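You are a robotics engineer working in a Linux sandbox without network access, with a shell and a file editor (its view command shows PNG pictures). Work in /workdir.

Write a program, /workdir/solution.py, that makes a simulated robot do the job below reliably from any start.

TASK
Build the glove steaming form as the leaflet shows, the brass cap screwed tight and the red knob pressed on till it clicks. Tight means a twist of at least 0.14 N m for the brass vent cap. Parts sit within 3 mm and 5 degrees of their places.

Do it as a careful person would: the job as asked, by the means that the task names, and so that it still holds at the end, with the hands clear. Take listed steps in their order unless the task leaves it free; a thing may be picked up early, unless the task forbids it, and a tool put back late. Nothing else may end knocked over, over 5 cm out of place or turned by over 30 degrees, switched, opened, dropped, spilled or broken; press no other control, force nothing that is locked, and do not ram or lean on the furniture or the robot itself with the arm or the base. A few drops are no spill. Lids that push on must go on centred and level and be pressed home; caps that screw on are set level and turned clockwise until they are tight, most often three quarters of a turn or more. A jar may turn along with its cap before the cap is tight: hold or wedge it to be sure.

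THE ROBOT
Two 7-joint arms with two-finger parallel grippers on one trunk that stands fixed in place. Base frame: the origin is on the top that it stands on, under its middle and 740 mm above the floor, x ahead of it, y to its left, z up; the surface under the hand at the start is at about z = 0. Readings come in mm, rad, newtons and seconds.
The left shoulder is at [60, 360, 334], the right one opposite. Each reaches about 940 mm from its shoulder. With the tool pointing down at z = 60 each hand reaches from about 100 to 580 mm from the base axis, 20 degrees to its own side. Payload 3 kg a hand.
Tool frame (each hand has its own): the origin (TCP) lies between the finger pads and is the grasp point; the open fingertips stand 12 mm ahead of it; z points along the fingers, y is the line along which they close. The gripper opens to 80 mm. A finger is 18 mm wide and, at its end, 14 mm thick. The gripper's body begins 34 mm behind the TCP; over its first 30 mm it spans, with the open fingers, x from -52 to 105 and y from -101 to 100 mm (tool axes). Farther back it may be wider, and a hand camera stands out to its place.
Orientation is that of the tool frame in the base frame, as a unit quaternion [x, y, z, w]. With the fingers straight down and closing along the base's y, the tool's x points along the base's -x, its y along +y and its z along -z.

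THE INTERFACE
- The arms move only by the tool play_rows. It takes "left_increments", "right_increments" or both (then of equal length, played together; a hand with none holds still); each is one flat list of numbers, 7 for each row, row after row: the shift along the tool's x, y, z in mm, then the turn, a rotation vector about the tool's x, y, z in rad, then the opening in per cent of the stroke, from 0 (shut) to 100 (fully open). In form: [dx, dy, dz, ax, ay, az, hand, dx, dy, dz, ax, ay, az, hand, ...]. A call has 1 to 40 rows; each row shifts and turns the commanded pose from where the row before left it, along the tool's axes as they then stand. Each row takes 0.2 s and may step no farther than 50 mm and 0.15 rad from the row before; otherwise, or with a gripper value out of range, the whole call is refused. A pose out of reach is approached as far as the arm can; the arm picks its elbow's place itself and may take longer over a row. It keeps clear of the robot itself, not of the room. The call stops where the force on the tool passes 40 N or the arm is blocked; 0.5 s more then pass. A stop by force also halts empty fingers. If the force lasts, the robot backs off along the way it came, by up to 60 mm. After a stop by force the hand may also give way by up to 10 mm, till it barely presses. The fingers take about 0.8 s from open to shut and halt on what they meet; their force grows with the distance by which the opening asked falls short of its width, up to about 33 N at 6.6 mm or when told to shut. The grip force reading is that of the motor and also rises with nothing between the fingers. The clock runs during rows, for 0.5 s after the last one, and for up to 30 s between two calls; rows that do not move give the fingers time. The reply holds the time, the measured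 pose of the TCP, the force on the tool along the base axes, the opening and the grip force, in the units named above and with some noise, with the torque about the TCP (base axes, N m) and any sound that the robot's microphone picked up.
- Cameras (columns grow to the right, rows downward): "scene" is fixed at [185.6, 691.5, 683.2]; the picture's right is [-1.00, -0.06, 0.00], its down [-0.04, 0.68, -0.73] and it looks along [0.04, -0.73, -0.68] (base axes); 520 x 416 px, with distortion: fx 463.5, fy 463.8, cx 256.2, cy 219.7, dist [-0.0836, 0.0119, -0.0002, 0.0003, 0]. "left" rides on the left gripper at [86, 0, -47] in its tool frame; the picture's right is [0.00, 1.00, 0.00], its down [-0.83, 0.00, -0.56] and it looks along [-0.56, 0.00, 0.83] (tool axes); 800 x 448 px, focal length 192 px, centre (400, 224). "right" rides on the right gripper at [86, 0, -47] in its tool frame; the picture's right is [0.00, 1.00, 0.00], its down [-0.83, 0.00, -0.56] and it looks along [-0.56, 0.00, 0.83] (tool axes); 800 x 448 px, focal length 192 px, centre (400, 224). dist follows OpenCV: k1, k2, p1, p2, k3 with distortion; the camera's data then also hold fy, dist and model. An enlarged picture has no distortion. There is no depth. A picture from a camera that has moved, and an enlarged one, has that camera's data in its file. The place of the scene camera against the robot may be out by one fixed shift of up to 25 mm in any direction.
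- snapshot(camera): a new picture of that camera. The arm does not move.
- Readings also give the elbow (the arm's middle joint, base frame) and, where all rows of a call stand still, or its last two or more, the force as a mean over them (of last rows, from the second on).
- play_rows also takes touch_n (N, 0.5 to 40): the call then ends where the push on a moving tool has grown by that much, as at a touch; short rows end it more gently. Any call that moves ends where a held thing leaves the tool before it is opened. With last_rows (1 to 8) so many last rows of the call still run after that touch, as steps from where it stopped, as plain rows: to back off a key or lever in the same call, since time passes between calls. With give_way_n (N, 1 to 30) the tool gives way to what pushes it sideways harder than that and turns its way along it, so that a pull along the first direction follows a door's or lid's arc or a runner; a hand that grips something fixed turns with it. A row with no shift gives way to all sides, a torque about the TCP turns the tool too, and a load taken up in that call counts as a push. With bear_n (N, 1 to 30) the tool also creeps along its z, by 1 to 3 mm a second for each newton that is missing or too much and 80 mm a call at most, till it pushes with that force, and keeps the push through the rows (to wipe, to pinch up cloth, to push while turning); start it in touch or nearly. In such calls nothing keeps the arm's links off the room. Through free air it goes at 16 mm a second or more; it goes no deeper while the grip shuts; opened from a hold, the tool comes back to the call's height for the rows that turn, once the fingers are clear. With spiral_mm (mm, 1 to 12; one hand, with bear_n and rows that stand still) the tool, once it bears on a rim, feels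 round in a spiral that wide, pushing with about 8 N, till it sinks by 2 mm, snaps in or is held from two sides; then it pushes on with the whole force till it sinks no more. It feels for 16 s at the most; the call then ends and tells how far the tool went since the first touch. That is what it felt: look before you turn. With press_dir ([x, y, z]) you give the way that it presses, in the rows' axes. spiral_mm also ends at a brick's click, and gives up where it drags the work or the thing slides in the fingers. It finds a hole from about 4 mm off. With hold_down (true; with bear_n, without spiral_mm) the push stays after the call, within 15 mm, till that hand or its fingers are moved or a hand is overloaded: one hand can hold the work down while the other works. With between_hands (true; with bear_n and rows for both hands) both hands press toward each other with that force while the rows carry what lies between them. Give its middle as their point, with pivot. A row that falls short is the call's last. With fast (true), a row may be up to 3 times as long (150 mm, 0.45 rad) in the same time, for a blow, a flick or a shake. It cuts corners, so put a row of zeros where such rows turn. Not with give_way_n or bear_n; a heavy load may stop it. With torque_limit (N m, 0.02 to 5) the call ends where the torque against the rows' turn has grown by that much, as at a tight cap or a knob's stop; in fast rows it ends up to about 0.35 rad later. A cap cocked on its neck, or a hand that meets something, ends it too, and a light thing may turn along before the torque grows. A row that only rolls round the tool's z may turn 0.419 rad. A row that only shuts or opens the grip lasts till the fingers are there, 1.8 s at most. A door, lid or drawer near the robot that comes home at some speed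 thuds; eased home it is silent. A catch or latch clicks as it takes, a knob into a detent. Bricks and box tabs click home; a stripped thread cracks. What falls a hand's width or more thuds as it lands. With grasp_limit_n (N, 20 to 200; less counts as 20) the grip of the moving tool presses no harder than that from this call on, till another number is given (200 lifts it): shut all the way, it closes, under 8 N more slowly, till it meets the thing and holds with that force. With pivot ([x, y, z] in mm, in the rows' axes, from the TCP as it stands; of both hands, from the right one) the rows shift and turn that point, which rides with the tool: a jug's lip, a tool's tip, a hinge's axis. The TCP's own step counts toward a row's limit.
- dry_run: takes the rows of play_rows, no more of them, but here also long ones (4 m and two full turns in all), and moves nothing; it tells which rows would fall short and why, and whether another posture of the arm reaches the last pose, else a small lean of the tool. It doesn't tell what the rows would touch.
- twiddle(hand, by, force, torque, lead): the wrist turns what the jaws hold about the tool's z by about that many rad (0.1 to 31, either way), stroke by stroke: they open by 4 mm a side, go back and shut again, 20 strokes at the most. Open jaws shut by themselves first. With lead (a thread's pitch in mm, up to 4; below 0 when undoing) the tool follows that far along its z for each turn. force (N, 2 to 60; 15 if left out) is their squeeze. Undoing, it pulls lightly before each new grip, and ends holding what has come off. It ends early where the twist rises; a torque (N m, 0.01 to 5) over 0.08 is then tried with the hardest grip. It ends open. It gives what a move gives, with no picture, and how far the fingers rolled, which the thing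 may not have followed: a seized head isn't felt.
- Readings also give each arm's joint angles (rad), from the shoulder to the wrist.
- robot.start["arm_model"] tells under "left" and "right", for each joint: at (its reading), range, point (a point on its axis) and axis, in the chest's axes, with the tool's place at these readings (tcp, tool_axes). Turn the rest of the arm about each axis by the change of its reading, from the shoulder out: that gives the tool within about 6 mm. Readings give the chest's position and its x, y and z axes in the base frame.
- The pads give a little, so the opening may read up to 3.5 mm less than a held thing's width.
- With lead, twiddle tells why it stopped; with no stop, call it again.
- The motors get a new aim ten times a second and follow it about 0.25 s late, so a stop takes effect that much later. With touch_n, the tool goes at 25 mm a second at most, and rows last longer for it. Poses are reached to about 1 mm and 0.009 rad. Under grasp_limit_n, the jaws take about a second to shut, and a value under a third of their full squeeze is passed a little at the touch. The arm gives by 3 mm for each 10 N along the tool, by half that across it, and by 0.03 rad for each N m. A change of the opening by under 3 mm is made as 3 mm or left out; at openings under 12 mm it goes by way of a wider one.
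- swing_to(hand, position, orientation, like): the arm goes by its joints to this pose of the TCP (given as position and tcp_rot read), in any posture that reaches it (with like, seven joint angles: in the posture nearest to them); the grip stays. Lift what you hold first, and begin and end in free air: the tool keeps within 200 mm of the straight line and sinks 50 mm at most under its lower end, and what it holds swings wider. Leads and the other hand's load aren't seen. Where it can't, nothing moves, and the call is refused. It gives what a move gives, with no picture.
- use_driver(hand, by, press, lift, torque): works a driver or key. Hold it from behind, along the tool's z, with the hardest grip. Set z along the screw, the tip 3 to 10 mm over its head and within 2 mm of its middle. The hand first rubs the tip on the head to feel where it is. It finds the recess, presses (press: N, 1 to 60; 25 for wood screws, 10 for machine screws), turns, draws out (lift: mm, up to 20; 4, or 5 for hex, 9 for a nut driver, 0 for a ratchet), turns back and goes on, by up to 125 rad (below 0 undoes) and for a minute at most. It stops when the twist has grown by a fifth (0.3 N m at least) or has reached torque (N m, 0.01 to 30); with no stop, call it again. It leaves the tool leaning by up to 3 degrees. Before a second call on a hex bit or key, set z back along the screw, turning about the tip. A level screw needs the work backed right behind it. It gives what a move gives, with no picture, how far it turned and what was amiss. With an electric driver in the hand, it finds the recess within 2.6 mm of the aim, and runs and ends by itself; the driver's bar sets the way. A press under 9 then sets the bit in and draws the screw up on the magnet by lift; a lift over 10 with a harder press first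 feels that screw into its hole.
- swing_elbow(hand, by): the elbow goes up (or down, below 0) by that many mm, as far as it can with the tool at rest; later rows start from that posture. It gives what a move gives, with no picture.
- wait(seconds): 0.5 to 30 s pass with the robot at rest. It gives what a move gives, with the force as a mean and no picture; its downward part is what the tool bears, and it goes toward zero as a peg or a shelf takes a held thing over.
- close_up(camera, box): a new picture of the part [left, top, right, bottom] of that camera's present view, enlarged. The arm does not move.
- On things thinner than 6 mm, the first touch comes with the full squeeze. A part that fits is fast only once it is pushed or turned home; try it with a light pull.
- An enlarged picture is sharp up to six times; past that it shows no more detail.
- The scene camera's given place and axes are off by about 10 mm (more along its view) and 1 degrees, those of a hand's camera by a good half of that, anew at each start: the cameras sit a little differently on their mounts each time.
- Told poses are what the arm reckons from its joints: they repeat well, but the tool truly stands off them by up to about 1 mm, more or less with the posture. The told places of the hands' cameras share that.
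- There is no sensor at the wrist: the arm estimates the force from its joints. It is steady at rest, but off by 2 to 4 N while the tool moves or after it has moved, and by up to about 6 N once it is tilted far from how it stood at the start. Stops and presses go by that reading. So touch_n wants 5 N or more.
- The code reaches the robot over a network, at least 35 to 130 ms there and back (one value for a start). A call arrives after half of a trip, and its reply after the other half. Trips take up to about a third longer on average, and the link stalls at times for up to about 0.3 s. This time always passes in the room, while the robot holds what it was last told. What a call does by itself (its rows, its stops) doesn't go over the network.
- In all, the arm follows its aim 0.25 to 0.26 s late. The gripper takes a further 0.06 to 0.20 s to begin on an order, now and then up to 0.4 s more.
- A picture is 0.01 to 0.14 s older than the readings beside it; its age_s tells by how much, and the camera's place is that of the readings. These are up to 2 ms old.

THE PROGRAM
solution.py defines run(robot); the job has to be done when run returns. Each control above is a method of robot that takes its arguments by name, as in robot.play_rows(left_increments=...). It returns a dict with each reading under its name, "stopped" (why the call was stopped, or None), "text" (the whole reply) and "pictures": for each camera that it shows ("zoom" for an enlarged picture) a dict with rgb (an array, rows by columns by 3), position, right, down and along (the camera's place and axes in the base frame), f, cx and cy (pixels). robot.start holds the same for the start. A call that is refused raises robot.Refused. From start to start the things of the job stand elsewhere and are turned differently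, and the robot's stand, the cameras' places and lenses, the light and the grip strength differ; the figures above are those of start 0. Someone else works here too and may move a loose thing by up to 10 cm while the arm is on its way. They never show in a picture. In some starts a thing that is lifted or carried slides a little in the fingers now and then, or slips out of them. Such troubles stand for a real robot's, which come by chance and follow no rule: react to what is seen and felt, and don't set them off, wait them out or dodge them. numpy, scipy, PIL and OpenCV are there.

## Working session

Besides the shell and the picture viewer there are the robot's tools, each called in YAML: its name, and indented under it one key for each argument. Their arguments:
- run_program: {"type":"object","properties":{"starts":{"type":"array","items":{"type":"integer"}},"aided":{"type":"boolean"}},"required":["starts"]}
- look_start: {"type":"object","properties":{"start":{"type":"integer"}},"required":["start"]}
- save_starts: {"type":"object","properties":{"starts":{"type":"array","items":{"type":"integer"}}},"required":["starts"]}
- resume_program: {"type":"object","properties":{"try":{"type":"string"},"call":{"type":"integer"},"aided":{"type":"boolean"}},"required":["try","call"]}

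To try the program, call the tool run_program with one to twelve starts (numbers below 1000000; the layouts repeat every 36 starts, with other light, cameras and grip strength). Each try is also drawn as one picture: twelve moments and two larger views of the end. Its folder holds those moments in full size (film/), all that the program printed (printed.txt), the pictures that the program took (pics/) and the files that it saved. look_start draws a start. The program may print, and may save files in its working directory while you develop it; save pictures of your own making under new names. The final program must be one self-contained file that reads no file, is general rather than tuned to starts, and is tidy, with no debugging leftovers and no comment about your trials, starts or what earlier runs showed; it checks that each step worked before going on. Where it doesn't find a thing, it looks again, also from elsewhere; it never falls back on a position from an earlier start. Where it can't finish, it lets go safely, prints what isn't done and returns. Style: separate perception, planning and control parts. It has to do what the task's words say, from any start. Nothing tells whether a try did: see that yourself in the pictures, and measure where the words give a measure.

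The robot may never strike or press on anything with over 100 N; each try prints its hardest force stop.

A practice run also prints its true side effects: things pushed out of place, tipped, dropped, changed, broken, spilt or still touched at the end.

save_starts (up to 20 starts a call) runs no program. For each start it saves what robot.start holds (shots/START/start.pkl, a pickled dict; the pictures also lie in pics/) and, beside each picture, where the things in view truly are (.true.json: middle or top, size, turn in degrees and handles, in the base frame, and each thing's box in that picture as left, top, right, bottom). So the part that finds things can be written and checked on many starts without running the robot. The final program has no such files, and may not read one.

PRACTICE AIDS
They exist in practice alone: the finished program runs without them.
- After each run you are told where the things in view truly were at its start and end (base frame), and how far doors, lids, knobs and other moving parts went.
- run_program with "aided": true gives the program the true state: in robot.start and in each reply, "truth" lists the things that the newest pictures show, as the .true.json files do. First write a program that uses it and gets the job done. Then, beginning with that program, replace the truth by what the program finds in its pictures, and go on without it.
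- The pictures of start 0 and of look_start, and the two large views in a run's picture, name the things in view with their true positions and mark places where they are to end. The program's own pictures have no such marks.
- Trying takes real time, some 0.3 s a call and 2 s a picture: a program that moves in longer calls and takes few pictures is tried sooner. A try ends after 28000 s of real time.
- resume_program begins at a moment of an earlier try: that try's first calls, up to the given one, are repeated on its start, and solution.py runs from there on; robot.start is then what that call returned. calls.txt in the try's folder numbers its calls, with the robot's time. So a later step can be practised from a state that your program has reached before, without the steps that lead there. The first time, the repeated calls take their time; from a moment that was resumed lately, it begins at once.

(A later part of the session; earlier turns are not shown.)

run_program:
  starts: [108,109,110,111,112,114,115,116,117,127,132,139]

```text
start 108: the program ran to its end; ended at 723 s after 482 calls; force stops 0; side effects: none; picture: runs/037_start108/film.png
truly, at the start (base frame, mm): glove form base middle [295.0, -100.0, 49.0], turned -90.0 degrees; cuff block middle [191.0, 151.0, 23.0], turned -142.0 degrees; palm plate middle [140.0, -7.0, 41.0], turned -130.0 degrees; medium finger middle [347.0, -454.0, 46.0], turned -94.0 degrees; long finger middle [361.0, -274.0, 53.0], turned -94.0 degrees; medium finger middle [354.0, -364.0, 46.0], turned -94.0 degrees; short finger middle [443.0, -549.0, 31.0], turned -54.0 degrees; thick thumb middle [444.0, -173.0, 11.0], turned 97.0 degrees; valve knob middle [229.0, -409.0, 9.0], turned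 34.0 degrees; brass vent cap middle [150.0, -432.0, 8.0], turned -171.0 degrees; finger rack middle [354.0, -364.0, 11.0], turned -94.0 degrees; banded glove pair middle [590.0, -429.0, 30.0], turned -86.0 degrees; banded glove pair middle [582.0, -585.0, 30.0], turned -91.0 degrees; banded glove pair middle [577.0, -578.0, 10.0], turned -97.0 degrees; banded glove pair middle [591.0, -430.0, 10.0], turned -84.0 degrees; leaflet middle [529.0, 196.0, 133.0], turned -102.0 degrees
truly, at the end (base frame, mm): glove form base middle [295.0, -100.0, 49.0], turned -90.0 degrees; cuff block middle [345.0, -100.0, 47.0], turned -90.0 degrees; palm plate middle [345.0, -87.0, 110.0], turned -90.0 degrees; medium finger middle [345.0, -70.0, 175.0], turned -41.0 degrees; long finger middle [345.0, -90.0, 182.0], turned -14.0 degrees; medium finger middle [345.0, -110.0, 175.0], turned 0.0 degrees; short finger middle [345.0, -130.0, 166.0], turned 20.0 degrees; thick thumb middle [345.0, -46.0, 128.0], turned -16.0 degrees; brass vent cap middle [255.0, -168.0, 38.0], turned -35.0 degrees
Trying again: the right hand was stopped: stopped in row 4 (right hand): the held thing left the tool; the commanded pose is now the measured one.
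The form is built.

start 109: the program ran to its end; ended at 611 s after 409 calls; force stops 0; side effects: none; picture: runs/037_start109/film.png
truly, at the start (base frame, mm): glove form base middle [203.0, 101.0, 49.0], turned 179.0 degrees; cuff block middle [242.0, 379.0, 23.0], turned 70.0 degrees; palm plate middle [186.0, 259.0, 41.0], turned 153.0 degrees; medium finger middle [410.0, -333.0, 46.0], turned -93.0 degrees; long finger middle [419.0, -153.0, 53.0], turned -93.0 degrees; medium finger middle [415.0, -243.0, 46.0], turned -93.0 degrees; short finger middle [329.0, 58.0, 31.0], turned 28.0 degrees; valve knob middle [427.0, 58.0, 9.0], turned 149.0 degrees; banded glove pair middle [590.0, -279.0, 30.0], turned -86.0 degrees; banded glove pair middle [582.0, -436.0, 30.0], turned -91.0 degrees; banded glove pair middle [591.0, -281.0, 10.0], turned -84.0 degrees; banded glove pair middle [577.0, -429.0, 10.0], turned -97.0 degrees; leaflet middle [455.0, 410.0, 133.0], turned -98.0 degrees; finger rack middle [415.0, -243.0, 11.0], turned -93.0 degrees
truly, at the end (base frame, mm): glove form base middle [203.0, 101.0, 49.0], turned 179.0 degrees; cuff block middle [461.0, 96.0, 18.0], turned 90.0 degrees; palm plate middle [186.0, 259.0, 41.0], turned 153.0 degrees; medium finger middle [410.0, -333.0, 46.0], turned -93.0 degrees; long finger middle [419.0, -153.0, 53.0], turned -93.0 degrees; medium finger middle [415.0, -243.0, 46.0], turned -93.0 degrees; short finger middle [329.0, 58.0, 31.0], turned 28.0 degrees; valve knob middle [271.0, 139.0, 41.0], turned -151.0 degrees
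Trying again: the left arm was stopped: stopped (left hand): the held thing left the tool; the commanded pose is now the measured one.
Trying again: no cuff was found.
Trying again: no cuff was found.
Trying again: no cuff was found.
Trying again: no cuff was found.
Trying again: no cuff was found.
Trying again: no cuff was found.
Trying again: no cuff was found.
Trying again: no cuff was found.
Trying again: no cuff was found.
Stopped: no cuff was found. Not done: cuff, palm, thumb, short finger, medium finger, medium finger, long finger.

start 110: the program ran to its end; ended at 628 s after 403 calls; force stops 0; side effects: none; picture: runs/037_start110/film.png
truly, at the start (base frame, mm): glove form base middle [347.0, 234.0, 49.0], turned 85.0 degrees; cuff block middle [341.0, -9.0, 23.0], turned -116.0 degrees; palm plate middle [135.0, 65.0, 41.0], turned 7.0 degrees; medium finger middle [360.0, -340.0, 46.0], turned -89.0 degrees; long finger middle [356.0, -160.0, 53.0], turned -89.0 degrees; medium finger middle [358.0, -250.0, 46.0], turned -89.0 degrees; short finger middle [411.0, -91.0, 31.0], turned 45.0 degrees; thick thumb middle [258.0, -157.0, 11.0], turned 45.0 degrees; valve knob middle [262.0, -256.0, 9.0], turned 103.0 degrees; brass vent cap middle [502.0, -70.0, 8.0], turned 139.0 degrees; banded glove pair middle [590.0, -329.0, 30.0], turned -86.0 degrees; banded glove pair middle [591.0, -331.0, 10.0], turned -84.0 degrees; leaflet middle [576.0, 361.0, 133.0], turned -96.0 degrees; banded glove pair middle [582.0, -486.0, 30.0], turned -91.0 degrees; banded glove pair middle [577.0, -479.0, 10.0], turned -97.0 degrees; finger rack middle [358.0, -250.0, 11.0], turned -89.0 degrees
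truly, at the end (base frame, mm): glove form base middle [347.0, 234.0, 49.0], turned 85.0 degrees; cuff block middle [297.0, 238.0, 47.0], turned 85.0 degrees; palm plate middle [296.0, 226.0, 110.0], turned 85.0 degrees; medium finger middle [295.0, 209.0, 175.0], turned -155.0 degrees; long finger middle [297.0, 229.0, 182.0], turned 145.0 degrees; medium finger middle [298.0, 249.0, 175.0], turned 175.0 degrees; short finger middle [300.0, 269.0, 166.0], turned 9.0 degrees; thick thumb middle [293.0, 185.0, 128.0], turned 175.0 degrees; valve knob middle [380.0, 163.0, 41.0], turned 67.0 degrees; brass vent cap middle [392.0, 299.0, 38.0], turned -117.0 degrees
The form is built.

start 111: the program ran to its end; ended at 636 s after 435 calls; force stops 1, the hardest at 41 N; side effects: none; picture: runs/037_start111/film.png
truly, at the start (base frame, mm): glove form base middle [300.0, 56.0, 49.0], turned 171.0 degrees; cuff block middle [78.0, 102.0, 23.0], turned -179.0 degrees; palm plate middle [342.0, 311.0, 41.0], turned 100.0 degrees; medium finger middle [364.0, -323.0, 46.0], turned -83.0 degrees; long finger middle [341.0, -144.0, 53.0], turned -83.0 degrees; medium finger middle [352.0, -233.0, 46.0], turned -83.0 degrees; short finger middle [275.0, -74.0, 31.0], turned -93.0 degrees; thick thumb middle [139.0, 5.0, 11.0], turned -61.0 degrees; valve knob middle [103.0, -159.0, 9.0], turned 145.0 degrees; brass vent cap middle [155.0, -91.0, 8.0], turned 137.0 degrees; leaflet middle [543.0, 246.0, 133.0], turned -83.0 degrees; banded glove pair middle [540.0, -279.0, 30.0], turned -86.0 degrees; banded glove pair middle [541.0, -281.0, 10.0], turned -84.0 degrees; banded glove pair middle [532.0, -436.0, 30.0], turned -91.0 degrees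; banded glove pair middle [527.0, -429.0, 10.0], turned -97.0 degrees; finger rack middle [352.0, -233.0, 11.0], turned -83.0 degrees
truly, at the end (base frame, mm): glove form base middle [299.0, 56.0, 49.0], turned 172.0 degrees; cuff block middle [118.0, 142.0, 18.0], turned -95.0 degrees; palm plate middle [342.0, 311.0, 41.0], turned 100.0 degrees; medium finger middle [364.0, -323.0, 46.0], turned -83.0 degrees; long finger middle [341.0, -144.0, 53.0], turned -83.0 degrees; medium finger middle [352.0, -233.0, 46.0], turned -83.0 degrees; short finger middle [275.0, -74.0, 31.0], turned -93.0 degrees; thick thumb middle [139.0, 5.0, 11.0], turned -61.0 degrees; valve knob middle [373.0, 86.0, 41.0], turned -149.0 degrees; brass vent cap middle [238.0, 106.0, 38.0], turned 146.0 degrees
Trying again: the cap slid in the fingers.
Trying again: the right hand was stopped: stopped in row 5 (right hand): the held thing left the tool; the commanded pose is now the measured one.
Trying again: the right arm was stopped: stopped (right hand): the held thing left the tool; the commanded pose is now the measured one.
Trying again: no cuff was found.
Trying again: no cuff was found.
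Trying again: no cuff was found.
Trying again: no cuff was found.
Trying again: no cuff was found.
Trying again: no cuff was found.
Trying again: no cuff was found.
Trying again: no cuff was found.
Stopped: no cuff was found. Not done: cuff, palm, thumb, short finger, medium finger, medium finger, long finger.

start 112: the program ran to its end; ended at 612 s after 408 calls; force stops 0; side effects: none; picture: runs/037_start112/film.png
truly, at the start (base frame, mm): glove form base middle [307.0, 149.0, 49.0], turned -79.0 degrees; cuff block middle [205.0, 309.0, 23.0], turned -31.0 degrees; palm plate middle [117.0, 119.0, 41.0], turned 88.0 degrees; medium finger middle [439.0, -213.0, 46.0], turned -91.0 degrees; long finger middle [442.0, -33.0, 53.0], turned -91.0 degrees; medium finger middle [441.0, -123.0, 46.0], turned -91.0 degrees; short finger middle [287.0, -114.0, 31.0], turned 78.0 degrees; thick thumb middle [322.0, -52.0, 11.0], turned -153.0 degrees; valve knob middle [480.0, 32.0, 9.0], turned 106.0 degrees; brass vent cap middle [195.0, -351.0, 8.0], turned -117.0 degrees; leaflet middle [575.0, 334.0, 133.0], turned -92.0 degrees; banded glove pair middle [590.0, -229.0, 30.0], turned -86.0 degrees; banded glove pair middle [591.0, -231.0, 10.0], turned -84.0 degrees; finger rack middle [441.0, -123.0, 11.0], turned -91.0 degrees; banded glove pair middle [582.0, -386.0, 30.0], turned -91.0 degrees; banded glove pair middle [577.0, -379.0, 10.0], turned -97.0 degrees
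truly, at the end (base frame, mm): glove form base middle [307.0, 149.0, 49.0], turned -79.0 degrees; cuff block middle [355.0, 159.0, 47.0], turned -79.0 degrees; palm plate middle [353.0, 171.0, 110.0], turned -79.0 degrees; medium finger middle [349.0, 189.0, 175.0], turned -111.0 degrees; long finger middle [354.0, 169.0, 182.0], turned -64.0 degrees; medium finger middle [357.0, 149.0, 175.0], turned -18.0 degrees; short finger middle [361.0, 129.0, 166.0], turned 149.0 degrees; thick thumb middle [345.0, 212.0, 128.0], turned -4.0 degrees; valve knob middle [255.0, 209.0, 41.0], turned 134.0 degrees
The form is built.

start 114: the program ran to its end; ended at 565 s after 385 calls; force stops 0; side effects: none; picture: runs/037_start114/film.png
truly, at the start (base frame, mm): glove form base middle [251.0, -26.0, 49.0], turned 155.0 degrees; cuff block middle [90.0, 137.0, 23.0], turned -156.0 degrees; palm plate middle [402.0, 127.0, 41.0], turned -15.0 degrees; medium finger middle [273.0, -358.0, 46.0], turned -102.0 degrees; long finger middle [309.0, -181.0, 53.0], turned -102.0 degrees; medium finger middle [291.0, -269.0, 46.0], turned -102.0 degrees; short finger middle [186.0, -164.0, 31.0], turned -149.0 degrees; thick thumb middle [455.0, -34.0, 11.0], turned 122.0 degrees; valve knob middle [413.0, -362.0, 9.0], turned 168.0 degrees; brass vent cap middle [337.0, -443.0, 8.0], turned 106.0 degrees; banded glove pair middle [590.0, -379.0, 30.0], turned -86.0 degrees; leaflet middle [606.0, 237.0, 133.0], turned -91.0 degrees; banded glove pair middle [591.0, -380.0, 10.0], turned -84.0 degrees; banded glove pair middle [582.0, -535.0, 30.0], turned -91.0 degrees; banded glove pair middle [577.0, -528.0, 10.0], turned -97.0 degrees;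 finger rack middle [291.0, -269.0, 11.0], turned -102.0 degrees
truly, at the end (base frame, mm): glove form base middle [251.0, -26.0, 49.0], turned 155.0 degrees; cuff block middle [231.0, -71.0, 47.0], turned 155.0 degrees; palm plate middle [242.0, -76.0, 110.0], turned 156.0 degrees; medium finger middle [258.0, -83.0, 175.0], turned -176.0 degrees; long finger middle [240.0, -75.0, 182.0], turned -69.0 degrees; medium finger middle [221.0, -67.0, 175.0], turned -146.0 degrees; short finger middle [203.0, -59.0, 166.0], turned -53.0 degrees; thick thumb middle [280.0, -93.0, 128.0], turned -114.0 degrees; valve knob middle [330.0, -18.0, 41.0], turned 159.0 degrees; brass vent cap middle [206.0, 39.0, 38.0], turned 171.0 degrees
The form is built.

start 115: the program ran to its end; ended at 676 s after 458 calls; force stops 1, the hardest at 40 N; side effects: none; picture: runs/037_start115/film.png
truly, at the start (base frame, mm): glove form base middle [233.0, 78.0, 49.0], turned -92.0 degrees; cuff block middle [59.0, 197.0, 23.0], turned 149.0 degrees; palm plate middle [256.0, 276.0, 41.0], turned 69.0 degrees; medium finger middle [439.0, -177.0, 46.0], turned -78.0 degrees; long finger middle [401.0, -1.0, 53.0], turned -78.0 degrees; medium finger middle [420.0, -89.0, 46.0], turned -78.0 degrees; short finger middle [388.0, 162.0, 31.0], turned 40.0 degrees; thick thumb middle [217.0, -326.0, 11.0], turned -42.0 degrees; valve knob middle [347.0, -318.0, 9.0], turned -127.0 degrees; brass vent cap middle [259.0, -111.0, 8.0], turned 156.0 degrees; leaflet middle [520.0, 410.0, 133.0], turned -86.0 degrees; banded glove pair middle [590.0, -229.0, 30.0], turned -86.0 degrees; banded glove pair middle [591.0, -231.0, 10.0], turned -84.0 degrees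; finger rack middle [420.0, -89.0, 11.0], turned -78.0 degrees; banded glove pair middle [582.0, -386.0, 30.0], turned -91.0 degrees; banded glove pair middle [577.0, -379.0, 10.0], turned -97.0 degrees
truly, at the end (base frame, mm): glove form base middle [233.0, 78.0, 49.0], turned -92.0 degrees; cuff block middle [283.0, 77.0, 47.0], turned -91.0 degrees; palm plate middle [283.0, 90.0, 110.0], turned -92.0 degrees; medium finger middle [284.0, 107.0, 175.0], turned -14.0 degrees; long finger middle [284.0, 87.0, 182.0], turned -75.0 degrees; medium finger middle [283.0, 67.0, 175.0], turned 131.0 degrees; short finger middle [282.0, 47.0, 166.0], turned -53.0 degrees; thick thumb middle [285.0, 131.0, 128.0], turned -33.0 degrees; valve knob middle [195.0, 147.0, 41.0], turned 157.0 degrees; brass vent cap middle [191.0, 11.0, 38.0], turned 109.0 degrees
The form is built.

start 116: the program ran to its end; ended at 652 s after 427 calls; force stops 1, the hardest at 40 N; side effects: none; picture: runs/037_start116/film.png
truly, at the start (base frame, mm): glove form base middle [164.0, 114.0, 49.0], turned 85.0 degrees; cuff block middle [251.0, -150.0, 23.0], turned 86.0 degrees; palm plate middle [385.0, 69.0, 41.0], turned -138.0 degrees; medium finger middle [267.0, -412.0, 46.0], turned -96.0 degrees; long finger middle [285.0, -233.0, 53.0], turned -96.0 degrees; medium finger middle [276.0, -323.0, 46.0], turned -96.0 degrees; short finger middle [361.0, -98.0, 31.0], turned 31.0 degrees; thick thumb middle [498.0, -198.0, 11.0], turned -73.0 degrees; valve knob middle [94.0, -234.0, 9.0], turned -77.0 degrees; brass vent cap middle [123.0, -61.0, 8.0], turned -176.0 degrees; leaflet middle [555.0, 227.0, 133.0], turned -87.0 degrees; banded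 glove pair middle [590.0, -329.0, 30.0], turned -86.0 degrees; banded glove pair middle [582.0, -485.0, 30.0], turned -91.0 degrees; banded glove pair middle [591.0, -330.0, 10.0], turned -84.0 degrees; banded glove pair middle [577.0, -478.0, 10.0], turned -97.0 degrees; finger rack middle [276.0, -323.0, 11.0], turned -96.0 degrees
truly, at the end (base frame, mm): glove form base middle [164.0, 114.0, 49.0], turned 85.0 degrees; cuff block middle [114.0, 118.0, 47.0], turned 85.0 degrees; palm plate middle [374.0, 135.0, 12.0], turned -65.0 degrees; medium finger middle [267.0, -412.0, 46.0], turned -96.0 degrees; long finger middle [285.0, -233.0, 53.0], turned -96.0 degrees; medium finger middle [276.0, -323.0, 46.0], turned -96.0 degrees; short finger middle [361.0, -98.0, 31.0], turned 31.0 degrees; thick thumb middle [498.0, -198.0, 11.0], turned -73.0 degrees; valve knob middle [198.0, 43.0, 41.0], turned 157.0 degrees; brass vent cap middle [210.0, 178.0, 38.0], turned 148.0 degrees
Trying again: the right arm was stopped: stopped (right hand): the held thing left the tool; the commanded pose is now the measured one.
Trying again: no palm was found.
Trying again: no palm was found.
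Trying again: no palm was found.
Trying again: no palm was found.
Trying again: no palm was found.
Trying again: no palm was found.
Trying again: no palm was found.
Trying again: no palm was found.
Trying again: no palm was found.
Stopped: no palm was found. Not done: palm, thumb, short finger, medium finger, medium finger, long finger.

start 117: the program ran to its end; ended at 713 s after 466 calls; force stops 0; side effects: none; picture: runs/037_start117/film.png
truly, at the start (base frame, mm): glove form base middle [272.0, 113.0, 49.0], turned 65.0 degrees; cuff block middle [58.0, -164.0, 23.0], turned -36.0 degrees; palm plate middle [331.0, -105.0, 41.0], turned 113.0 degrees; medium finger middle [374.0, -566.0, 46.0], turned -87.0 degrees; long finger middle [365.0, -386.0, 53.0], turned -87.0 degrees; medium finger middle [369.0, -476.0, 46.0], turned -87.0 degrees; short finger middle [269.0, -401.0, 31.0], turned -162.0 degrees; thick thumb middle [276.0, -342.0, 11.0], turned 53.0 degrees; valve knob middle [232.0, -620.0, 9.0], turned -143.0 degrees; brass vent cap middle [303.0, -256.0, 8.0], turned -21.0 degrees; leaflet middle [591.0, -2.0, 133.0], turned -92.0 degrees; finger rack middle [369.0, -476.0, 11.0], turned -87.0 degrees; banded glove pair middle [590.0, -529.0, 30.0], turned -86.0 degrees; banded glove pair middle [591.0, -530.0, 10.0], turned -84.0 degrees; banded glove pair middle [582.0, -685.0, 30.0], turned -91.0 degrees; banded glove pair middle [577.0, -678.0, 10.0], turned -97.0 degrees
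truly, at the end (base frame, mm): glove form base middle [272.0, 113.0, 49.0], turned 65.0 degrees; cuff block middle [226.0, 134.0, 47.0], turned 65.0 degrees; palm plate middle [221.0, 123.0, 110.0], turned 65.0 degrees; medium finger middle [231.0, 143.0, 175.0], turned 6.0 degrees; long finger middle [222.0, 125.0, 182.0], turned -10.0 degrees; medium finger middle [213.0, 106.0, 175.0], turned 141.0 degrees; short finger middle [239.0, 161.0, 166.0], turned 114.0 degrees; thick thumb middle [203.0, 85.0, 128.0], turned 167.0 degrees; valve knob middle [280.0, 35.0, 41.0], turned 13.0 degrees; brass vent cap middle [337.0, 158.0, 38.0], turned -31.0 degrees
The form is built.

start 127: the program ran to its end; ended at 954 s after 631 calls; force stops 2, the hardest at 74 N; side effects: none; picture: runs/037_start127/film.png
truly, at the start (base frame, mm): glove form base middle [255.0, 61.0, 49.0], turned -1.0 degrees; cuff block middle [223.0, 334.0, 23.0], turned 170.0 degrees; palm plate middle [314.0, 214.0, 41.0], turned 39.0 degrees; medium finger middle [383.0, -249.0, 46.0], turned -87.0 degrees; long finger middle [372.0, -70.0, 53.0], turned -87.0 degrees; medium finger middle [377.0, -159.0, 46.0], turned -87.0 degrees; short finger middle [175.0, -141.0, 31.0], turned 89.0 degrees; thick thumb middle [528.0, -66.0, 11.0], turned -148.0 degrees; valve knob middle [472.0, 29.0, 9.0], turned -142.0 degrees; brass vent cap middle [260.0, -261.0, 8.0], turned -165.0 degrees; banded glove pair middle [590.0, -229.0, 30.0], turned -86.0 degrees; banded glove pair middle [591.0, -231.0, 10.0], turned -84.0 degrees; banded glove pair middle [582.0, -386.0, 30.0], turned -91.0 degrees; leaflet middle [600.0, 433.0, 133.0], turned -94.0 degrees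; banded glove pair middle [577.0, -379.0, 10.0], turned -97.0 degrees; finger rack middle [377.0, -159.0, 11.0], turned -87.0 degrees
truly, at the end (base frame, mm): glove form base middle [255.0, 62.0, 49.0], turned -1.0 degrees; cuff block middle [255.0, 112.0, 47.0], turned -1.0 degrees; palm plate middle [243.0, 112.0, 110.0], turned -1.0 degrees; medium finger middle [225.0, 112.0, 175.0], turned 86.0 degrees; long finger middle [245.0, 112.0, 182.0], turned -92.0 degrees; medium finger middle [265.0, 111.0, 175.0], turned 124.0 degrees; short finger middle [285.0, 110.0, 166.0], turned 89.0 degrees; thick thumb middle [201.0, 112.0, 128.0], turned -126.0 degrees; valve knob middle [187.0, 22.0, 41.0], turned -95.0 degrees; brass vent cap middle [323.0, 21.0, 38.0], turned -135.0 degrees
Trying again: the right hand was stopped: stopped in row 5 (right hand): the held thing left the tool; the commanded pose is now the measured one.
Trying again: the right hand was stopped: stopped in row 4 (right hand): the held thing left the tool; the commanded pose is now the measured one.
Trying again: the left hand was stopped: stopped in row 5 (left hand): the held thing left the tool; the commanded pose is now the measured one.
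The form is built.

start 132: the program ran to its end; ended at 673 s after 452 calls; force stops 0; side effects: none; picture: runs/037_start132/film.png
truly, at the start (base frame, mm): glove form base middle [330.0, -19.0, 49.0], turned -45.0 degrees; cuff block middle [150.0, 59.0, 23.0], turned -79.0 degrees; palm plate middle [375.0, 255.0, 41.0], turned -90.0 degrees; medium finger middle [414.0, -370.0, 46.0], turned -62.0 degrees; long finger middle [329.0, -211.0, 53.0], turned -62.0 degrees; medium finger middle [371.0, -290.0, 46.0], turned -62.0 degrees; short finger middle [150.0, -122.0, 31.0], turned 174.0 degrees; thick thumb middle [147.0, -32.0, 11.0], turned 68.0 degrees; valve knob middle [81.0, -156.0, 9.0], turned -79.0 degrees; brass vent cap middle [102.0, -101.0, 8.0], turned 119.0 degrees; leaflet middle [594.0, 229.0, 133.0], turned -91.0 degrees; banded glove pair middle [590.0, -329.0, 30.0], turned -86.0 degrees; finger rack middle [371.0, -290.0, 11.0], turned -62.0 degrees; banded glove pair middle [591.0, -330.0, 10.0], turned -84.0 degrees; banded glove pair middle [582.0, -485.0, 30.0], turned -91.0 degrees; banded glove pair middle [577.0, -478.0, 10.0], turned -97.0 degrees
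truly, at the end (base frame, mm): glove form base middle [330.0, -19.0, 49.0], turned -45.0 degrees; cuff block middle [365.0, 16.0, 47.0], turned -45.0 degrees; palm plate middle [356.0, 25.0, 110.0], turned -44.0 degrees; medium finger middle [343.0, 37.0, 175.0], turned 120.0 degrees; long finger middle [358.0, 24.0, 182.0], turned 93.0 degrees; medium finger middle [372.0, 10.0, 175.0], turned -57.0 degrees; short finger middle [387.0, -4.0, 166.0], turned 115.0 degrees; thick thumb middle [326.0, 54.0, 128.0], turned 61.0 degrees; valve knob middle [253.0, 0.0, 41.0], turned -78.0 degrees; brass vent cap middle [350.0, -95.0, 38.0], turned -175.0 degrees
Trying again: the cap did not come between the fingers.
The form is built.

start 139: the program ran to its end; ended at 837 s after 600 calls; force stops 0; side effects: none; picture: runs/037_start139/film.png
truly, at the start (base frame, mm): glove form base middle [417.0, -12.0, 49.0], turned -178.0 degrees; cuff block middle [342.0, 202.0, 23.0], turned -155.0 degrees; palm plate middle [223.0, 178.0, 41.0], turned -112.0 degrees; medium finger middle [354.0, -313.0, 46.0], turned -106.0 degrees; long finger middle [402.0, -140.0, 53.0], turned -106.0 degrees; medium finger middle [378.0, -226.0, 46.0], turned -106.0 degrees; short finger middle [196.0, -182.0, 31.0], turned -50.0 degrees; thick thumb middle [313.0, -427.0, 11.0], turned -114.0 degrees; valve knob middle [261.0, -116.0, 9.0], turned -16.0 degrees; brass vent cap middle [274.0, 28.0, 8.0], turned -166.0 degrees; leaflet middle [534.0, 376.0, 133.0], turned -88.0 degrees; banded glove pair middle [590.0, -329.0, 30.0], turned -86.0 degrees; banded glove pair middle [591.0, -330.0, 10.0], turned -84.0 degrees; banded glove pair middle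 [582.0, -485.0, 30.0], turned -91.0 degrees; banded glove pair middle [577.0, -478.0, 10.0], turned -97.0 degrees; finger rack middle [378.0, -226.0, 11.0], turned -106.0 degrees
truly, at the end (base frame, mm): glove form base middle [417.0, -12.0, 49.0], turned -178.0 degrees; cuff block middle [419.0, -61.0, 47.0], turned -178.0 degrees; palm plate middle [432.0, -61.0, 110.0], turned -178.0 degrees; medium finger middle [410.0, -62.0, 175.0], turned -178.0 degrees; long finger middle [429.0, -62.0, 182.0], turned -54.0 degrees; medium finger middle [449.0, -61.0, 175.0], turned -77.0 degrees; short finger middle [389.0, -62.0, 166.0], turned 41.0 degrees; thick thumb middle [473.0, -60.0, 128.0], turned 176.0 degrees; valve knob middle [484.0, 31.0, 41.0], turned 18.0 degrees; brass vent cap middle [348.0, 25.0, 38.0], turned -133.0 degrees
Trying again: the right hand was stopped: stopped in row 5 (right hand): the held thing left the tool; the commanded pose is now the measured one.
Trying again: no thumb was found.
Trying again: no thumb was found.
Trying again: the left hand was stopped: stopped in row 5 (left hand): the held thing left the tool; the commanded pose is now the measured one.
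Trying again: the left hand was stopped: stopped in row 4 (left hand): the held thing left the tool; the commanded pose is now the measured one.
The form is built.
```

```bash
cd /workdir; cp solution.py dev/solution_037.py
diff -q src dev/src_033; cat src/a_geometry.py src/b_shapes.py src/c_parts.py
```

```text
Files src/b_shapes.py and dev/src_033/b_shapes.py differ
Files src/c_parts.py and dev/src_033/c_parts.py differ
Files src/d_vision.py and dev/src_033/d_vision.py differ
Files src/e_world.py and dev/src_033/e_world.py differ
import cv2
import numpy as np
from scipy.sparse.csgraph import dijkstra
from scipy.spatial.transform import Rotation

# =============================================================================
# Geometry (mm and rad; a pose is a 4 x 4 matrix)
# =============================================================================

X, Y, Z = np.eye(3)
DOWN = np.diag([-1.0, 1.0, -1.0])       # fingers down, camera looking along the base's x
HANDS = ("left", "right")


def unit(v):
    v = np.asarray(v, float)
    return v / np.maximum(np.linalg.norm(v, axis=-1, keepdims=True), 1e-12)


def turn(axis, angle):
    """Rotation matrices about one axis, for one angle or an array of them."""
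    k = np.cross(np.eye(3), axis)
    angle = np.asarray(angle, float)[..., None, None]
    return np.eye(3) + np.sin(angle) * k + (1 - np.cos(angle)) * (k @ k)


def pose(place=(0, 0, 0), rotation=np.eye(3)):
    place, rotation = np.asarray(place, float), np.asarray(rotation, float)
    out = np.zeros(np.broadcast_shapes(place.shape[:-1], rotation.shape[:-2]) + (4, 4))
    out[..., :3, :3], out[..., :3, 3], out[..., 3, 3] = rotation, place, 1.0
    return out


def inverse(frame):
    back = np.swapaxes(frame[..., :3, :3], -1, -2)
    return pose(-(back @ frame[..., :3, 3:])[..., 0], back)


def carry(frame, points):
    """Points given in a frame (or a stack of frames), in that frame's parent."""
    points = np.asarray(points, float)
    if points.ndim == 1:
        return frame[..., :3, :3] @ points + frame[..., :3, 3]
    return points @ np.swapaxes(frame[..., :3, :3], -1, -2) + frame[..., None, :3, 3]


def shifted(frame, by):
    out = np.array(frame)
    out[..., :3, 3] += by
    return out


def nudge(step):
    """The pose for a shift and a rotation vector."""
    return pose(step[:3], Rotation.from_rotvec(step[3:]).as_matrix())


def difference(frame, other):
    """Shift and rotation vector from one pose to another, in the first one's axes."""
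    rel = inverse(frame) @ other
    return np.r_[rel[:3, 3], Rotation.from_matrix(rel[:3, :3]).as_rotvec()]


def between(first, last, shares):
    step = difference(first, last)
    return np.array([first @ nudge(step * share) for share in shares])


def angle_between(a, b):
    return np.arccos(np.clip(np.sum(unit(a) * unit(b), -1), -1, 1))


def wrap(angle):
    return (angle + np.pi) % (2 * np.pi) - np.pi


def heading(frame):
    return np.arctan2(frame[..., 1, 0], frame[..., 0, 0])


def grid(*axes):
    """Every combination of the values, one row for each."""
    return np.stack(np.meshgrid(*axes, indexing="ij"), -1).reshape(-1, len(axes)).astype(float)


# =============================================================================
# Shapes: solids (for clearance and hiding) and edges (for seeing)
# =============================================================================


def solid(centre, size, corner=0.0, edge=0.0, rotation=np.eye(3)):
    """A box whose upright corners and whose top and bottom edges may be rounded."""
    return [(pose(centre, rotation), np.array(size) / 2, corner, edge)]


def rod(x, y, low, high, diameter, edge=0.0):
    return solid((x, y, (low + high) / 2), (diameter, diameter, high - low), diameter / 2, edge)


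def placed(frame, solids):
    return [(frame @ f, *rest) for f, *rest in solids]


def distance(solids, points, reach=np.inf):
    """Signed distance from each point to the nearest solid, where that is less than reach."""
    flat = points.reshape(-1, 3)
    out = np.full(len(flat), reach, float)
    if not len(flat):
        return out.reshape(points.shape[:-1])
    columns = np.ascontiguousarray(flat.T)
    low, high = columns.min(1), columns.max(1)
    for frame, half, corner, edge in solids:
        centre, extent = frame[:3, 3], np.abs(frame[:3, :3]) @ half + reach
        if np.any(centre - extent > high) or np.any(centre + extent < low):
            continue
        near = np.flatnonzero(np.abs(columns[2] - centre[2]) < extent[2])
        for axis in (1, 0):
            near = near[np.abs(columns[axis, near] - centre[axis]) < extent[axis]]
        local = np.abs((flat[near] - centre) @ frame[:3, :3]) - half
        level = _outside(local[:, 0] + corner, local[:, 1] + corner) - corner
        out[near] = np.minimum(out[near], _outside(level + edge, local[:, 2] + edge) - edge)
    return out.reshape(points.shape[:-1])


def _outside(a, b):
    return np.hypot(np.maximum(a, 0), np.maximum(b, 0)) + np.minimum(np.maximum(a, b), 0)


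# An edge is a set of rows: point, tangent and the radius by which the edge is rounded.

def line(start, end, count, radius=0.0):
    start, end = np.array(start, float), np.array(end, float)
    shares = (np.arange(count)[:, None] + 0.5) / count
    return np.c_[start + (end - start) * shares, np.tile(np.r_[unit(end - start), radius], (count, 1))]


def loop(corners, count, radius=0.0):
    return np.vstack([line(a, b, count, radius) for a, b in zip(corners, np.roll(corners, -1, 0))])


def rectangle(x0, x1, y0, y1, z, count, radius=0.0):
    return loop([(x0, y0, z), (x1, y0, z), (x1, y1, z), (x0, y1, z)], count, radius)


def oval(x, y, z, length, width, count, radius=0.0, power=2.0):
    angles = (np.arange(count) + 0.5) * 2 * np.pi / count

    def at(a):
        span = (np.abs(np.cos(a)) ** power + np.abs(np.sin(a)) ** power) ** (-1 / power)
        return np.c_[x + span * np.cos(a) * length / 2, y + span * np.sin(a) * width / 2, np.full(count, z)]

    return np.c_[at(angles), unit(at(angles + 0.01) - at(angles - 0.01)), np.full(count, radius)]


def ring(x, y, z, diameter, count, radius=0.0):
    return oval(x, y, z, diameter - 2 * radius, diameter - 2 * radius, count, radius)


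def ball(centre, diameter, count):
    k = np.arange(count) + 0.5
    height, angle = k / count, k * 2.39996
    level = np.sqrt(1 - height ** 2)
    return np.c_[np.tile(centre, (count, 1)), level * np.cos(angle), level * np.sin(angle), height,
                 np.full(count, diameter / 2)]


class Shape:
    """The solids and edges of a thing, in its own frame."""

    def __init__(self, solids, edges):
        self.solids, self.edges = solids, np.vstack(edges)

    @property
    def height(self):
        return max(frame[2, 3] + half[2] for frame, half, _, _ in self.solids)

    @property
    def middle(self):
        return (self.edges[:, :3].min(0) + self.edges[:, :3].max(0)) / 2

    def at(self, frame):
        edges = np.c_[carry(frame, self.edges[:, :3]), self.edges[:, 3:6] @ frame[:3, :3].T, self.edges[:, 6]]
        return Shape(placed(frame, self.solids), [edges])

    def __add__(self, other):
        return Shape(self.solids + other.solids, [self.edges, other.edges])

    def rims(self, eye):
        """Each edge as the eye sees it: two sides of a rounded one."""
        rounded = np.flatnonzero(self.edges[:, 6] > 0)
        edges = self.edges[np.r_[:len(self.edges), rounded]]
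        sides = np.r_[np.ones(len(self.edges)), -np.ones(len(rounded))][:, None]
        centres, tangents, radii = edges[:, :3], edges[:, 3:6], edges[:, 6:]
        sight = eye - centres
        across = sight - tangents * np.sum(sight * tangents, 1, keepdims=True)
        lean = radii / np.maximum(np.linalg.norm(across, axis=1, keepdims=True), 1.1 * radii + 1e-6)
        normals = sides * unit(np.cross(tangents, sight)) * np.sqrt(1 - lean ** 2) + unit(across) * lean
        return centres + radii * normals, tangents

    def in_sight(self, points, eye, others=()):
        """Which points are hidden neither by the shape itself nor by the other solids."""
        steps = np.r_[0.0, 0.8, 1.6, 3, 5, 8:50:4, 52:130:7, 132:260:10]
        rays = points[:, None] + unit(eye - points)[:, None] * steps[:, None]
        inside = steps < np.linalg.norm(eye - points, axis=1, keepdims=True) - 25
        seen = np.all((distance(self.solids, rays, 1.0) > -0.25) | ~inside, 1)
        return seen & np.all((distance(others, rays, 2.0) > 1.0) | ~inside, 1)



# =============================================================================
# The parts, as the leaflet shows them. Each frame lies in the middle of the
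# part's underside; the base has its label toward -y and the thick post toward -x.
# =============================================================================

PLATE_TOP, POST_TOP, PEG = 24.0, 97.0, 16.0
POSTS = ((-14.0, 12.0), (15.0, 8.0))        # x and diameter
POST_ROW = 50.0
STEM, STUD = (-68.0, -40.0), (68.0, -40.0)
STEM_TOP, STUD_TOP = 42.0, 39.0
CUFF_HEIGHT, PALM_HEIGHT, STEP_HEIGHT, RACK_HEIGHT = 45.0, 82.0, 40.0, 22.0
SOCKETS, THUMB_SOCKET = (-30.0, -10.0, 10.0, 30.0), -54.0
RACK_HOLES = (-90.0, -45.0, 0.0, 45.0, 90.0)


def hexagon(x, y, z, width, count):
    angles = np.pi / 2 + np.arange(6) * np.pi / 3
    return loop(np.c_[x + width / 3 ** 0.5 * np.cos(angles), y + width / 3 ** 0.5 * np.sin(angles), np.full(6, z)], count)


def base_shape():
    solids = solid((0, 0, 12), (190, 150, 24), 4, 4)
    edges = [rectangle(-91, 91, -71, 71, 20, 14, 4), rectangle(-91, 91, -71, 71, 4, 6, 4),
             rectangle(-35.2, 35.2, -63.1, -53.1, 24.1, 6), line((-35, -41.1, 24.1), (35, -41.1, 24.1), 6)]
    for x, size in POSTS:
        solids += rod(x, POST_ROW, PLATE_TOP, POST_TOP, size - 0.3, 2.5)
        edges += [line((x, POST_ROW, 27), (x, POST_ROW, 93), 12, size / 2 - 0.15),
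                  ring(x, POST_ROW, POST_TOP - 0.3, size - 3, 10), ring(x, POST_ROW, PLATE_TOP, size - 0.3, 8)]
    for (x, y), nut, shoulder, size, end, top in ((STEM, 14, 31.6, 5.8, 5, STEM_TOP), (STUD, 19.3, 29.6, 9.8, 7.7, STUD_TOP)):
        solids += rod(x, y, PLATE_TOP, shoulder, nut) + rod(x, y, PLATE_TOP, top - 0.3, size, 1.5)
        edges += [hexagon(x, y, shoulder, nut, 3), hexagon(x, y, PLATE_TOP, nut, 2), ring(x, y, top - 0.3, end, 8),
                  line((x, y, shoulder + 1), (x, y, top - 2), 3, size / 2)]
    return Shape(solids, edges)


def cuff_shape():
    solids = solid((0, 0, 22.5), (62, 30, 45), 13) + solid((0, 0, 10), (65, 35, 20), 16)
    edges = [oval(0, 0, CUFF_HEIGHT, 62.1, 30.1, 48, power=3), oval(0, 0, 0, 68, 38, 20, power=3)]
    edges += [ring(x, 0, z, size + 0.4, 16) for x, size in POSTS for z in (0, CUFF_HEIGHT)]
    edges += [line((x, 0, z - 1), (x, 0, z + 1), 1, 18.8 - z / 11.5) for x in (-15.8, 15.8) for z in range(5, 41, 5)]
    return Shape(solids, edges)


def palm_shape():
    solids = (solid((0, 0, 58), (80.4, 24, 48), 1.2, 1.2) + solid((0, 0, 20), (62, 24, 40), 1.2, 1.2)
              + solid((-48, 0, 35), (35.6, 24, 10), 1.2, 1.2) + solid((-35, 0, 25), (30, 24, 14), 1.2, 1.2))
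    edges = [rectangle(-39, 39, -10.8, 10.8, PALM_HEIGHT - 1.2, 10, 1.2), ring(THUMB_SOCKET, 0, STEP_HEIGHT, 8.5, 12),
             rectangle(-64.6, -39, -10.8, 10.8, STEP_HEIGHT - 1.2, 5, 1.2), rectangle(-30, 29, -10.8, 10.8, 1.2, 4, 1.2)]
    edges += [ring(x, 0, PALM_HEIGHT, 8.5, 12) for x in SOCKETS]
    for y in (-10.8, 10.8):
        edges += [line((x, y, 44), (x, y, 78), 4, 1.2) for x in (-39, 39)]
        edges += [line((39, y, 34), (29.5, y, 0), 4, 1.2), line((-64.6, y, 30.4), (-30.7, y, 1.2), 4, 1.2)]
    return Shape(solids, edges)


def digit_shape(size, length):
    solids = rod(0, 0, PEG, length - size / 2, size) + rod(0, 0, length - size, length, size, size / 2) + rod(0, 0, 0, PEG, 8, 1.5)
    return Shape(solids, [line((0, 0, PEG + 1), (0, 0, length - size / 2), 12, size / 2), ball((0, 0, length - size / 2), size, 26),
                          ring(0, 0, PEG, size, 14), line((0, 0, 2), (0, 0, PEG), 4, 3.9), ring(0, 0, 0.3, 6, 6)])


def disc_shape(size, low, high, hub, bore):
    edges = [ring(0, 0, high - 1.2, size, 32, 1.2), ring(0, 0, low + 0.5, size, 24, 0.5), ring(0, 0, 0, bore, 16),
             line((0, 0, low + 2), (0, 0, high - 2), 3, size / 2)]
    return Shape(rod(0, 0, low, high, size, 1.2) + rod(0, 0, 0, high - 2, hub, 1.2), edges + [ring(0, 0, 0, hub, 10)] * (low > 0))


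def rack_shape():
    return Shape(solid((0, 0, 11), (230, 50, RACK_HEIGHT)),
                 [rectangle(-115, 115, -25, 25, z, 14) for z in (0, RACK_HEIGHT)]
                 + [ring(x, 0, RACK_HEIGHT, 9.2, 10) for x in RACK_HOLES[1::2]])


def leaflet_shape():
    """A folded card that stands like a tent, its printed side toward -y."""
    ridge, solids = np.array([0, 50.0, 265.0]), solid((0, 0, 1), (420, 193, 2))
    for foot in (-96.5 * Y, 96.5 * Y):
        side = ridge - foot
        solids += solid(foot * 0.98 + side / 2, (420, 4, np.linalg.norm(side)), rotation=turn(X, -np.arctan2(side[1], side[2])))
    return Shape(solids, [loop([(-210, -96.5, 2), (210, -96.5, 2), ridge + 210 * X, ridge - 210 * X], 24)])


def jaw_edges(opening):
    """The clear edges of the gripper's own two fingers, in the tool's frame."""
    edges = np.vstack([
        line((7.47, 1, 10.77), (7.47, 13.5, 10.77), 14), line((8.83, 9.44, -5), (8.83, 9.44, 6), 10),
        line((8.72, 14.38, -5), (8.72, 14.38, 6), 10), line((-8.77, 0.5, -5.51), (-8.77, 7.5, -5.51), 10),
        line((-8, 8.02, -5.96), (8, 8.02, -5.96), 12), line((-8.3, -0.03, -5.5), (-3.8, -0.03, -5.5), 5),
        line((9.01, 16.39, -7.25), (10.19, 23.79, -20.08), 14), line((-9.06, 8.77, -7.32), (-10.05, 15.54, -19.1), 12)])
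    edges[:, 1] += opening / 2
    return Shape([], [edges, edges * (1, -1, 1, 1, -1, 1, 1)])


def jaw_solids(opening):
    """What of the gripper can hide things from its camera."""
    solids = solid((0, 0, -57), (42, 204, 46))
    for side in (-1, 1):
        for y, z, size in ((7.2, 3, (17.5, 14.4, 18)), (14, -10, (19, 12, 9)), (19, -18, (21, 13, 9)), (19, -28, (21, 15, 12))):
            solids += solid((0, side * (opening / 2 + y), z), size)
    return solids


# What of the robot stands on the table: the camera pole and the feet of the two arms.
POLE = (rod(0, 0, 0, 45, 110) + solid((-5, 0, 60), (90, 60, 50), 15) + solid((-16, 0, 92), (188, 54, 16), 6)
        + solid((-98, 0, 477), (64, 64, 800), 32, rotation=turn(Y, -0.22)))
ARM_FEET = [part for y in (-360, 360) for part in
            rod(60, y, 0, 140, 156) + rod(60, y, 0, 390, 124) + solid((0, y, 12), (180, 220, 24), 15)]

SHAPES = {
    "base": base_shape(), "rack": rack_shape(), "cuff": cuff_shape(), "palm": palm_shape(),
    "cap": disc_shape(28, 0, 16, 20, 10), "knob": disc_shape(32, 6, 18, 14, 6), "thumb": digit_shape(22, 70),
    "short finger": digit_shape(17, 63), "medium finger": digit_shape(17, 80), "long finger": digit_shape(17, 94),
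    "leaflet": leaflet_shape(),
}
DIGITS = {"thumb": (22.0, 70.0), "short finger": (17.0, 63.0), "medium finger": (17.0, 80.0), "long finger": (17.0, 94.0)}
DISCS = {"cap": 28.0, "knob": 32.0}
PALM_FOOT = PLATE_TOP + CUFF_HEIGHT
FINGER_FOOT = PALM_FOOT + PALM_HEIGHT - PEG

# The leaflet's steps: the kind of part, its place on the base, and how far above that it first meets the work.
STEPS = [
    ("cap", (*STUD, 30.0), STUD_TOP - 30.0),
    ("knob", (*STEM, 32.0), STEM_TOP - 32.0),
    ("cuff", (0.0, POST_ROW, PLATE_TOP), POST_TOP - PLATE_TOP),
    ("palm", (0.0, POST_ROW, PALM_FOOT), POST_TOP - PALM_FOOT),
    ("thumb", (THUMB_SOCKET, POST_ROW, PALM_FOOT + STEP_HEIGHT - PEG), PEG),
    ("short finger", (SOCKETS[3], POST_ROW, FINGER_FOOT), PEG),
    ("medium finger", (SOCKETS[2], POST_ROW, FINGER_FOOT), PEG),
    ("medium finger", (SOCKETS[0], POST_ROW, FINGER_FOOT), PEG),
    ("long finger", (SOCKETS[1], POST_ROW, FINGER_FOOT), PEG),
]


def rests_for(kind):
    """The ways that a part can rest on a level face, each as its pose over the spot on which it rests."""
    height = SHAPES[kind].height
    rests = {"upright": pose(), "upside down": pose(height * Z, turn(X, np.pi))}
    if kind in DIGITS:
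        return {"upright": pose(), "lying": pose((-height / 2, 0, DIGITS[kind][0] / 2), turn(Y, np.pi / 2))}
    if kind in DISCS:
        return {**rests, "lying": pose((-height / 2, 0, DISCS[kind] / 2), turn(Y, np.pi / 2))}
    if kind == "cuff":
        return {**rests, "lying": pose((0, 22.5, 20.4), turn(X, 1.693)), "lying back": pose((0, -22.5, 20.4), turn(X, -1.693)),
                "on end": pose((-22.5, 0, 34), turn(Y, 1.65)), "on end back": pose((22.5, 0, 34), turn(Y, -1.65))}
    return {**rests, "lying": pose((-41, 0, 40.2), turn(Y, np.pi / 2)), "slanted": pose((38, 0, 20), turn(Y, -0.7)),
            "flat": pose((0, 41, 12), turn(X, np.pi / 2)), "flat back": pose((0, -41, 12), turn(X, -np.pi / 2))}


RESTS = {kind: rests_for(kind) for kind, _, _ in STEPS}

# The half turns after which a part looks nearly the same.
TWINS = {kind: [pose(SHAPES[kind].middle, turn(axis, np.pi)) @ pose(-SHAPES[kind].middle) for axis in axes]
         for kind, axes in (("cap", [X]), ("knob", [X]), ("cuff", [X, Y, Z]))}


class Thing:
    """A thing on the table, or a part on the base."""

    def __init__(self, kind, frame, shape=None):
        self.kind, self.frame, self.shape = kind, frame, shape or SHAPES[kind]

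    @property
    def solids(self):
        return placed(self.frame, self.shape.solids)

    @property
    def middle(self):
        return carry(self.frame, self.shape.middle)

    @property
    def round(self):
        return self.kind in DIGITS or self.kind in DISCS

    @property
    def rest(self):
        """The name of the way that it rests."""
        rests, up = RESTS.get(self.kind, {"upright": pose()}), self.frame[2, :3]
        if self.round:
            return min(rests, key=lambda name: abs(rests[name][2, 2] - up[2]))
        return max(rests, key=lambda name: rests[name][2, :3] @ up)

    @property
    def lean(self):
        """The rotation vector that would make it rest on a level face."""
        up = self.frame[:3, :3] @ RESTS[self.kind][self.rest][2, :3] if self.kind in RESTS else Z
        return unit(np.cross(up, Z)) * angle_between(up, Z)

    def gap(self, solids):
        """How far it is from the table and from these solids."""
        points = np.vstack([self.shape.at(self.frame).rims(1e4 * axis)[0] for axis in (X, Y)])
        return min(points[:, 2].min(), distance(solids, points, 60.0).min())

    @property
    def upright(self):
        return self.frame[2, 2] > 0.95
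```

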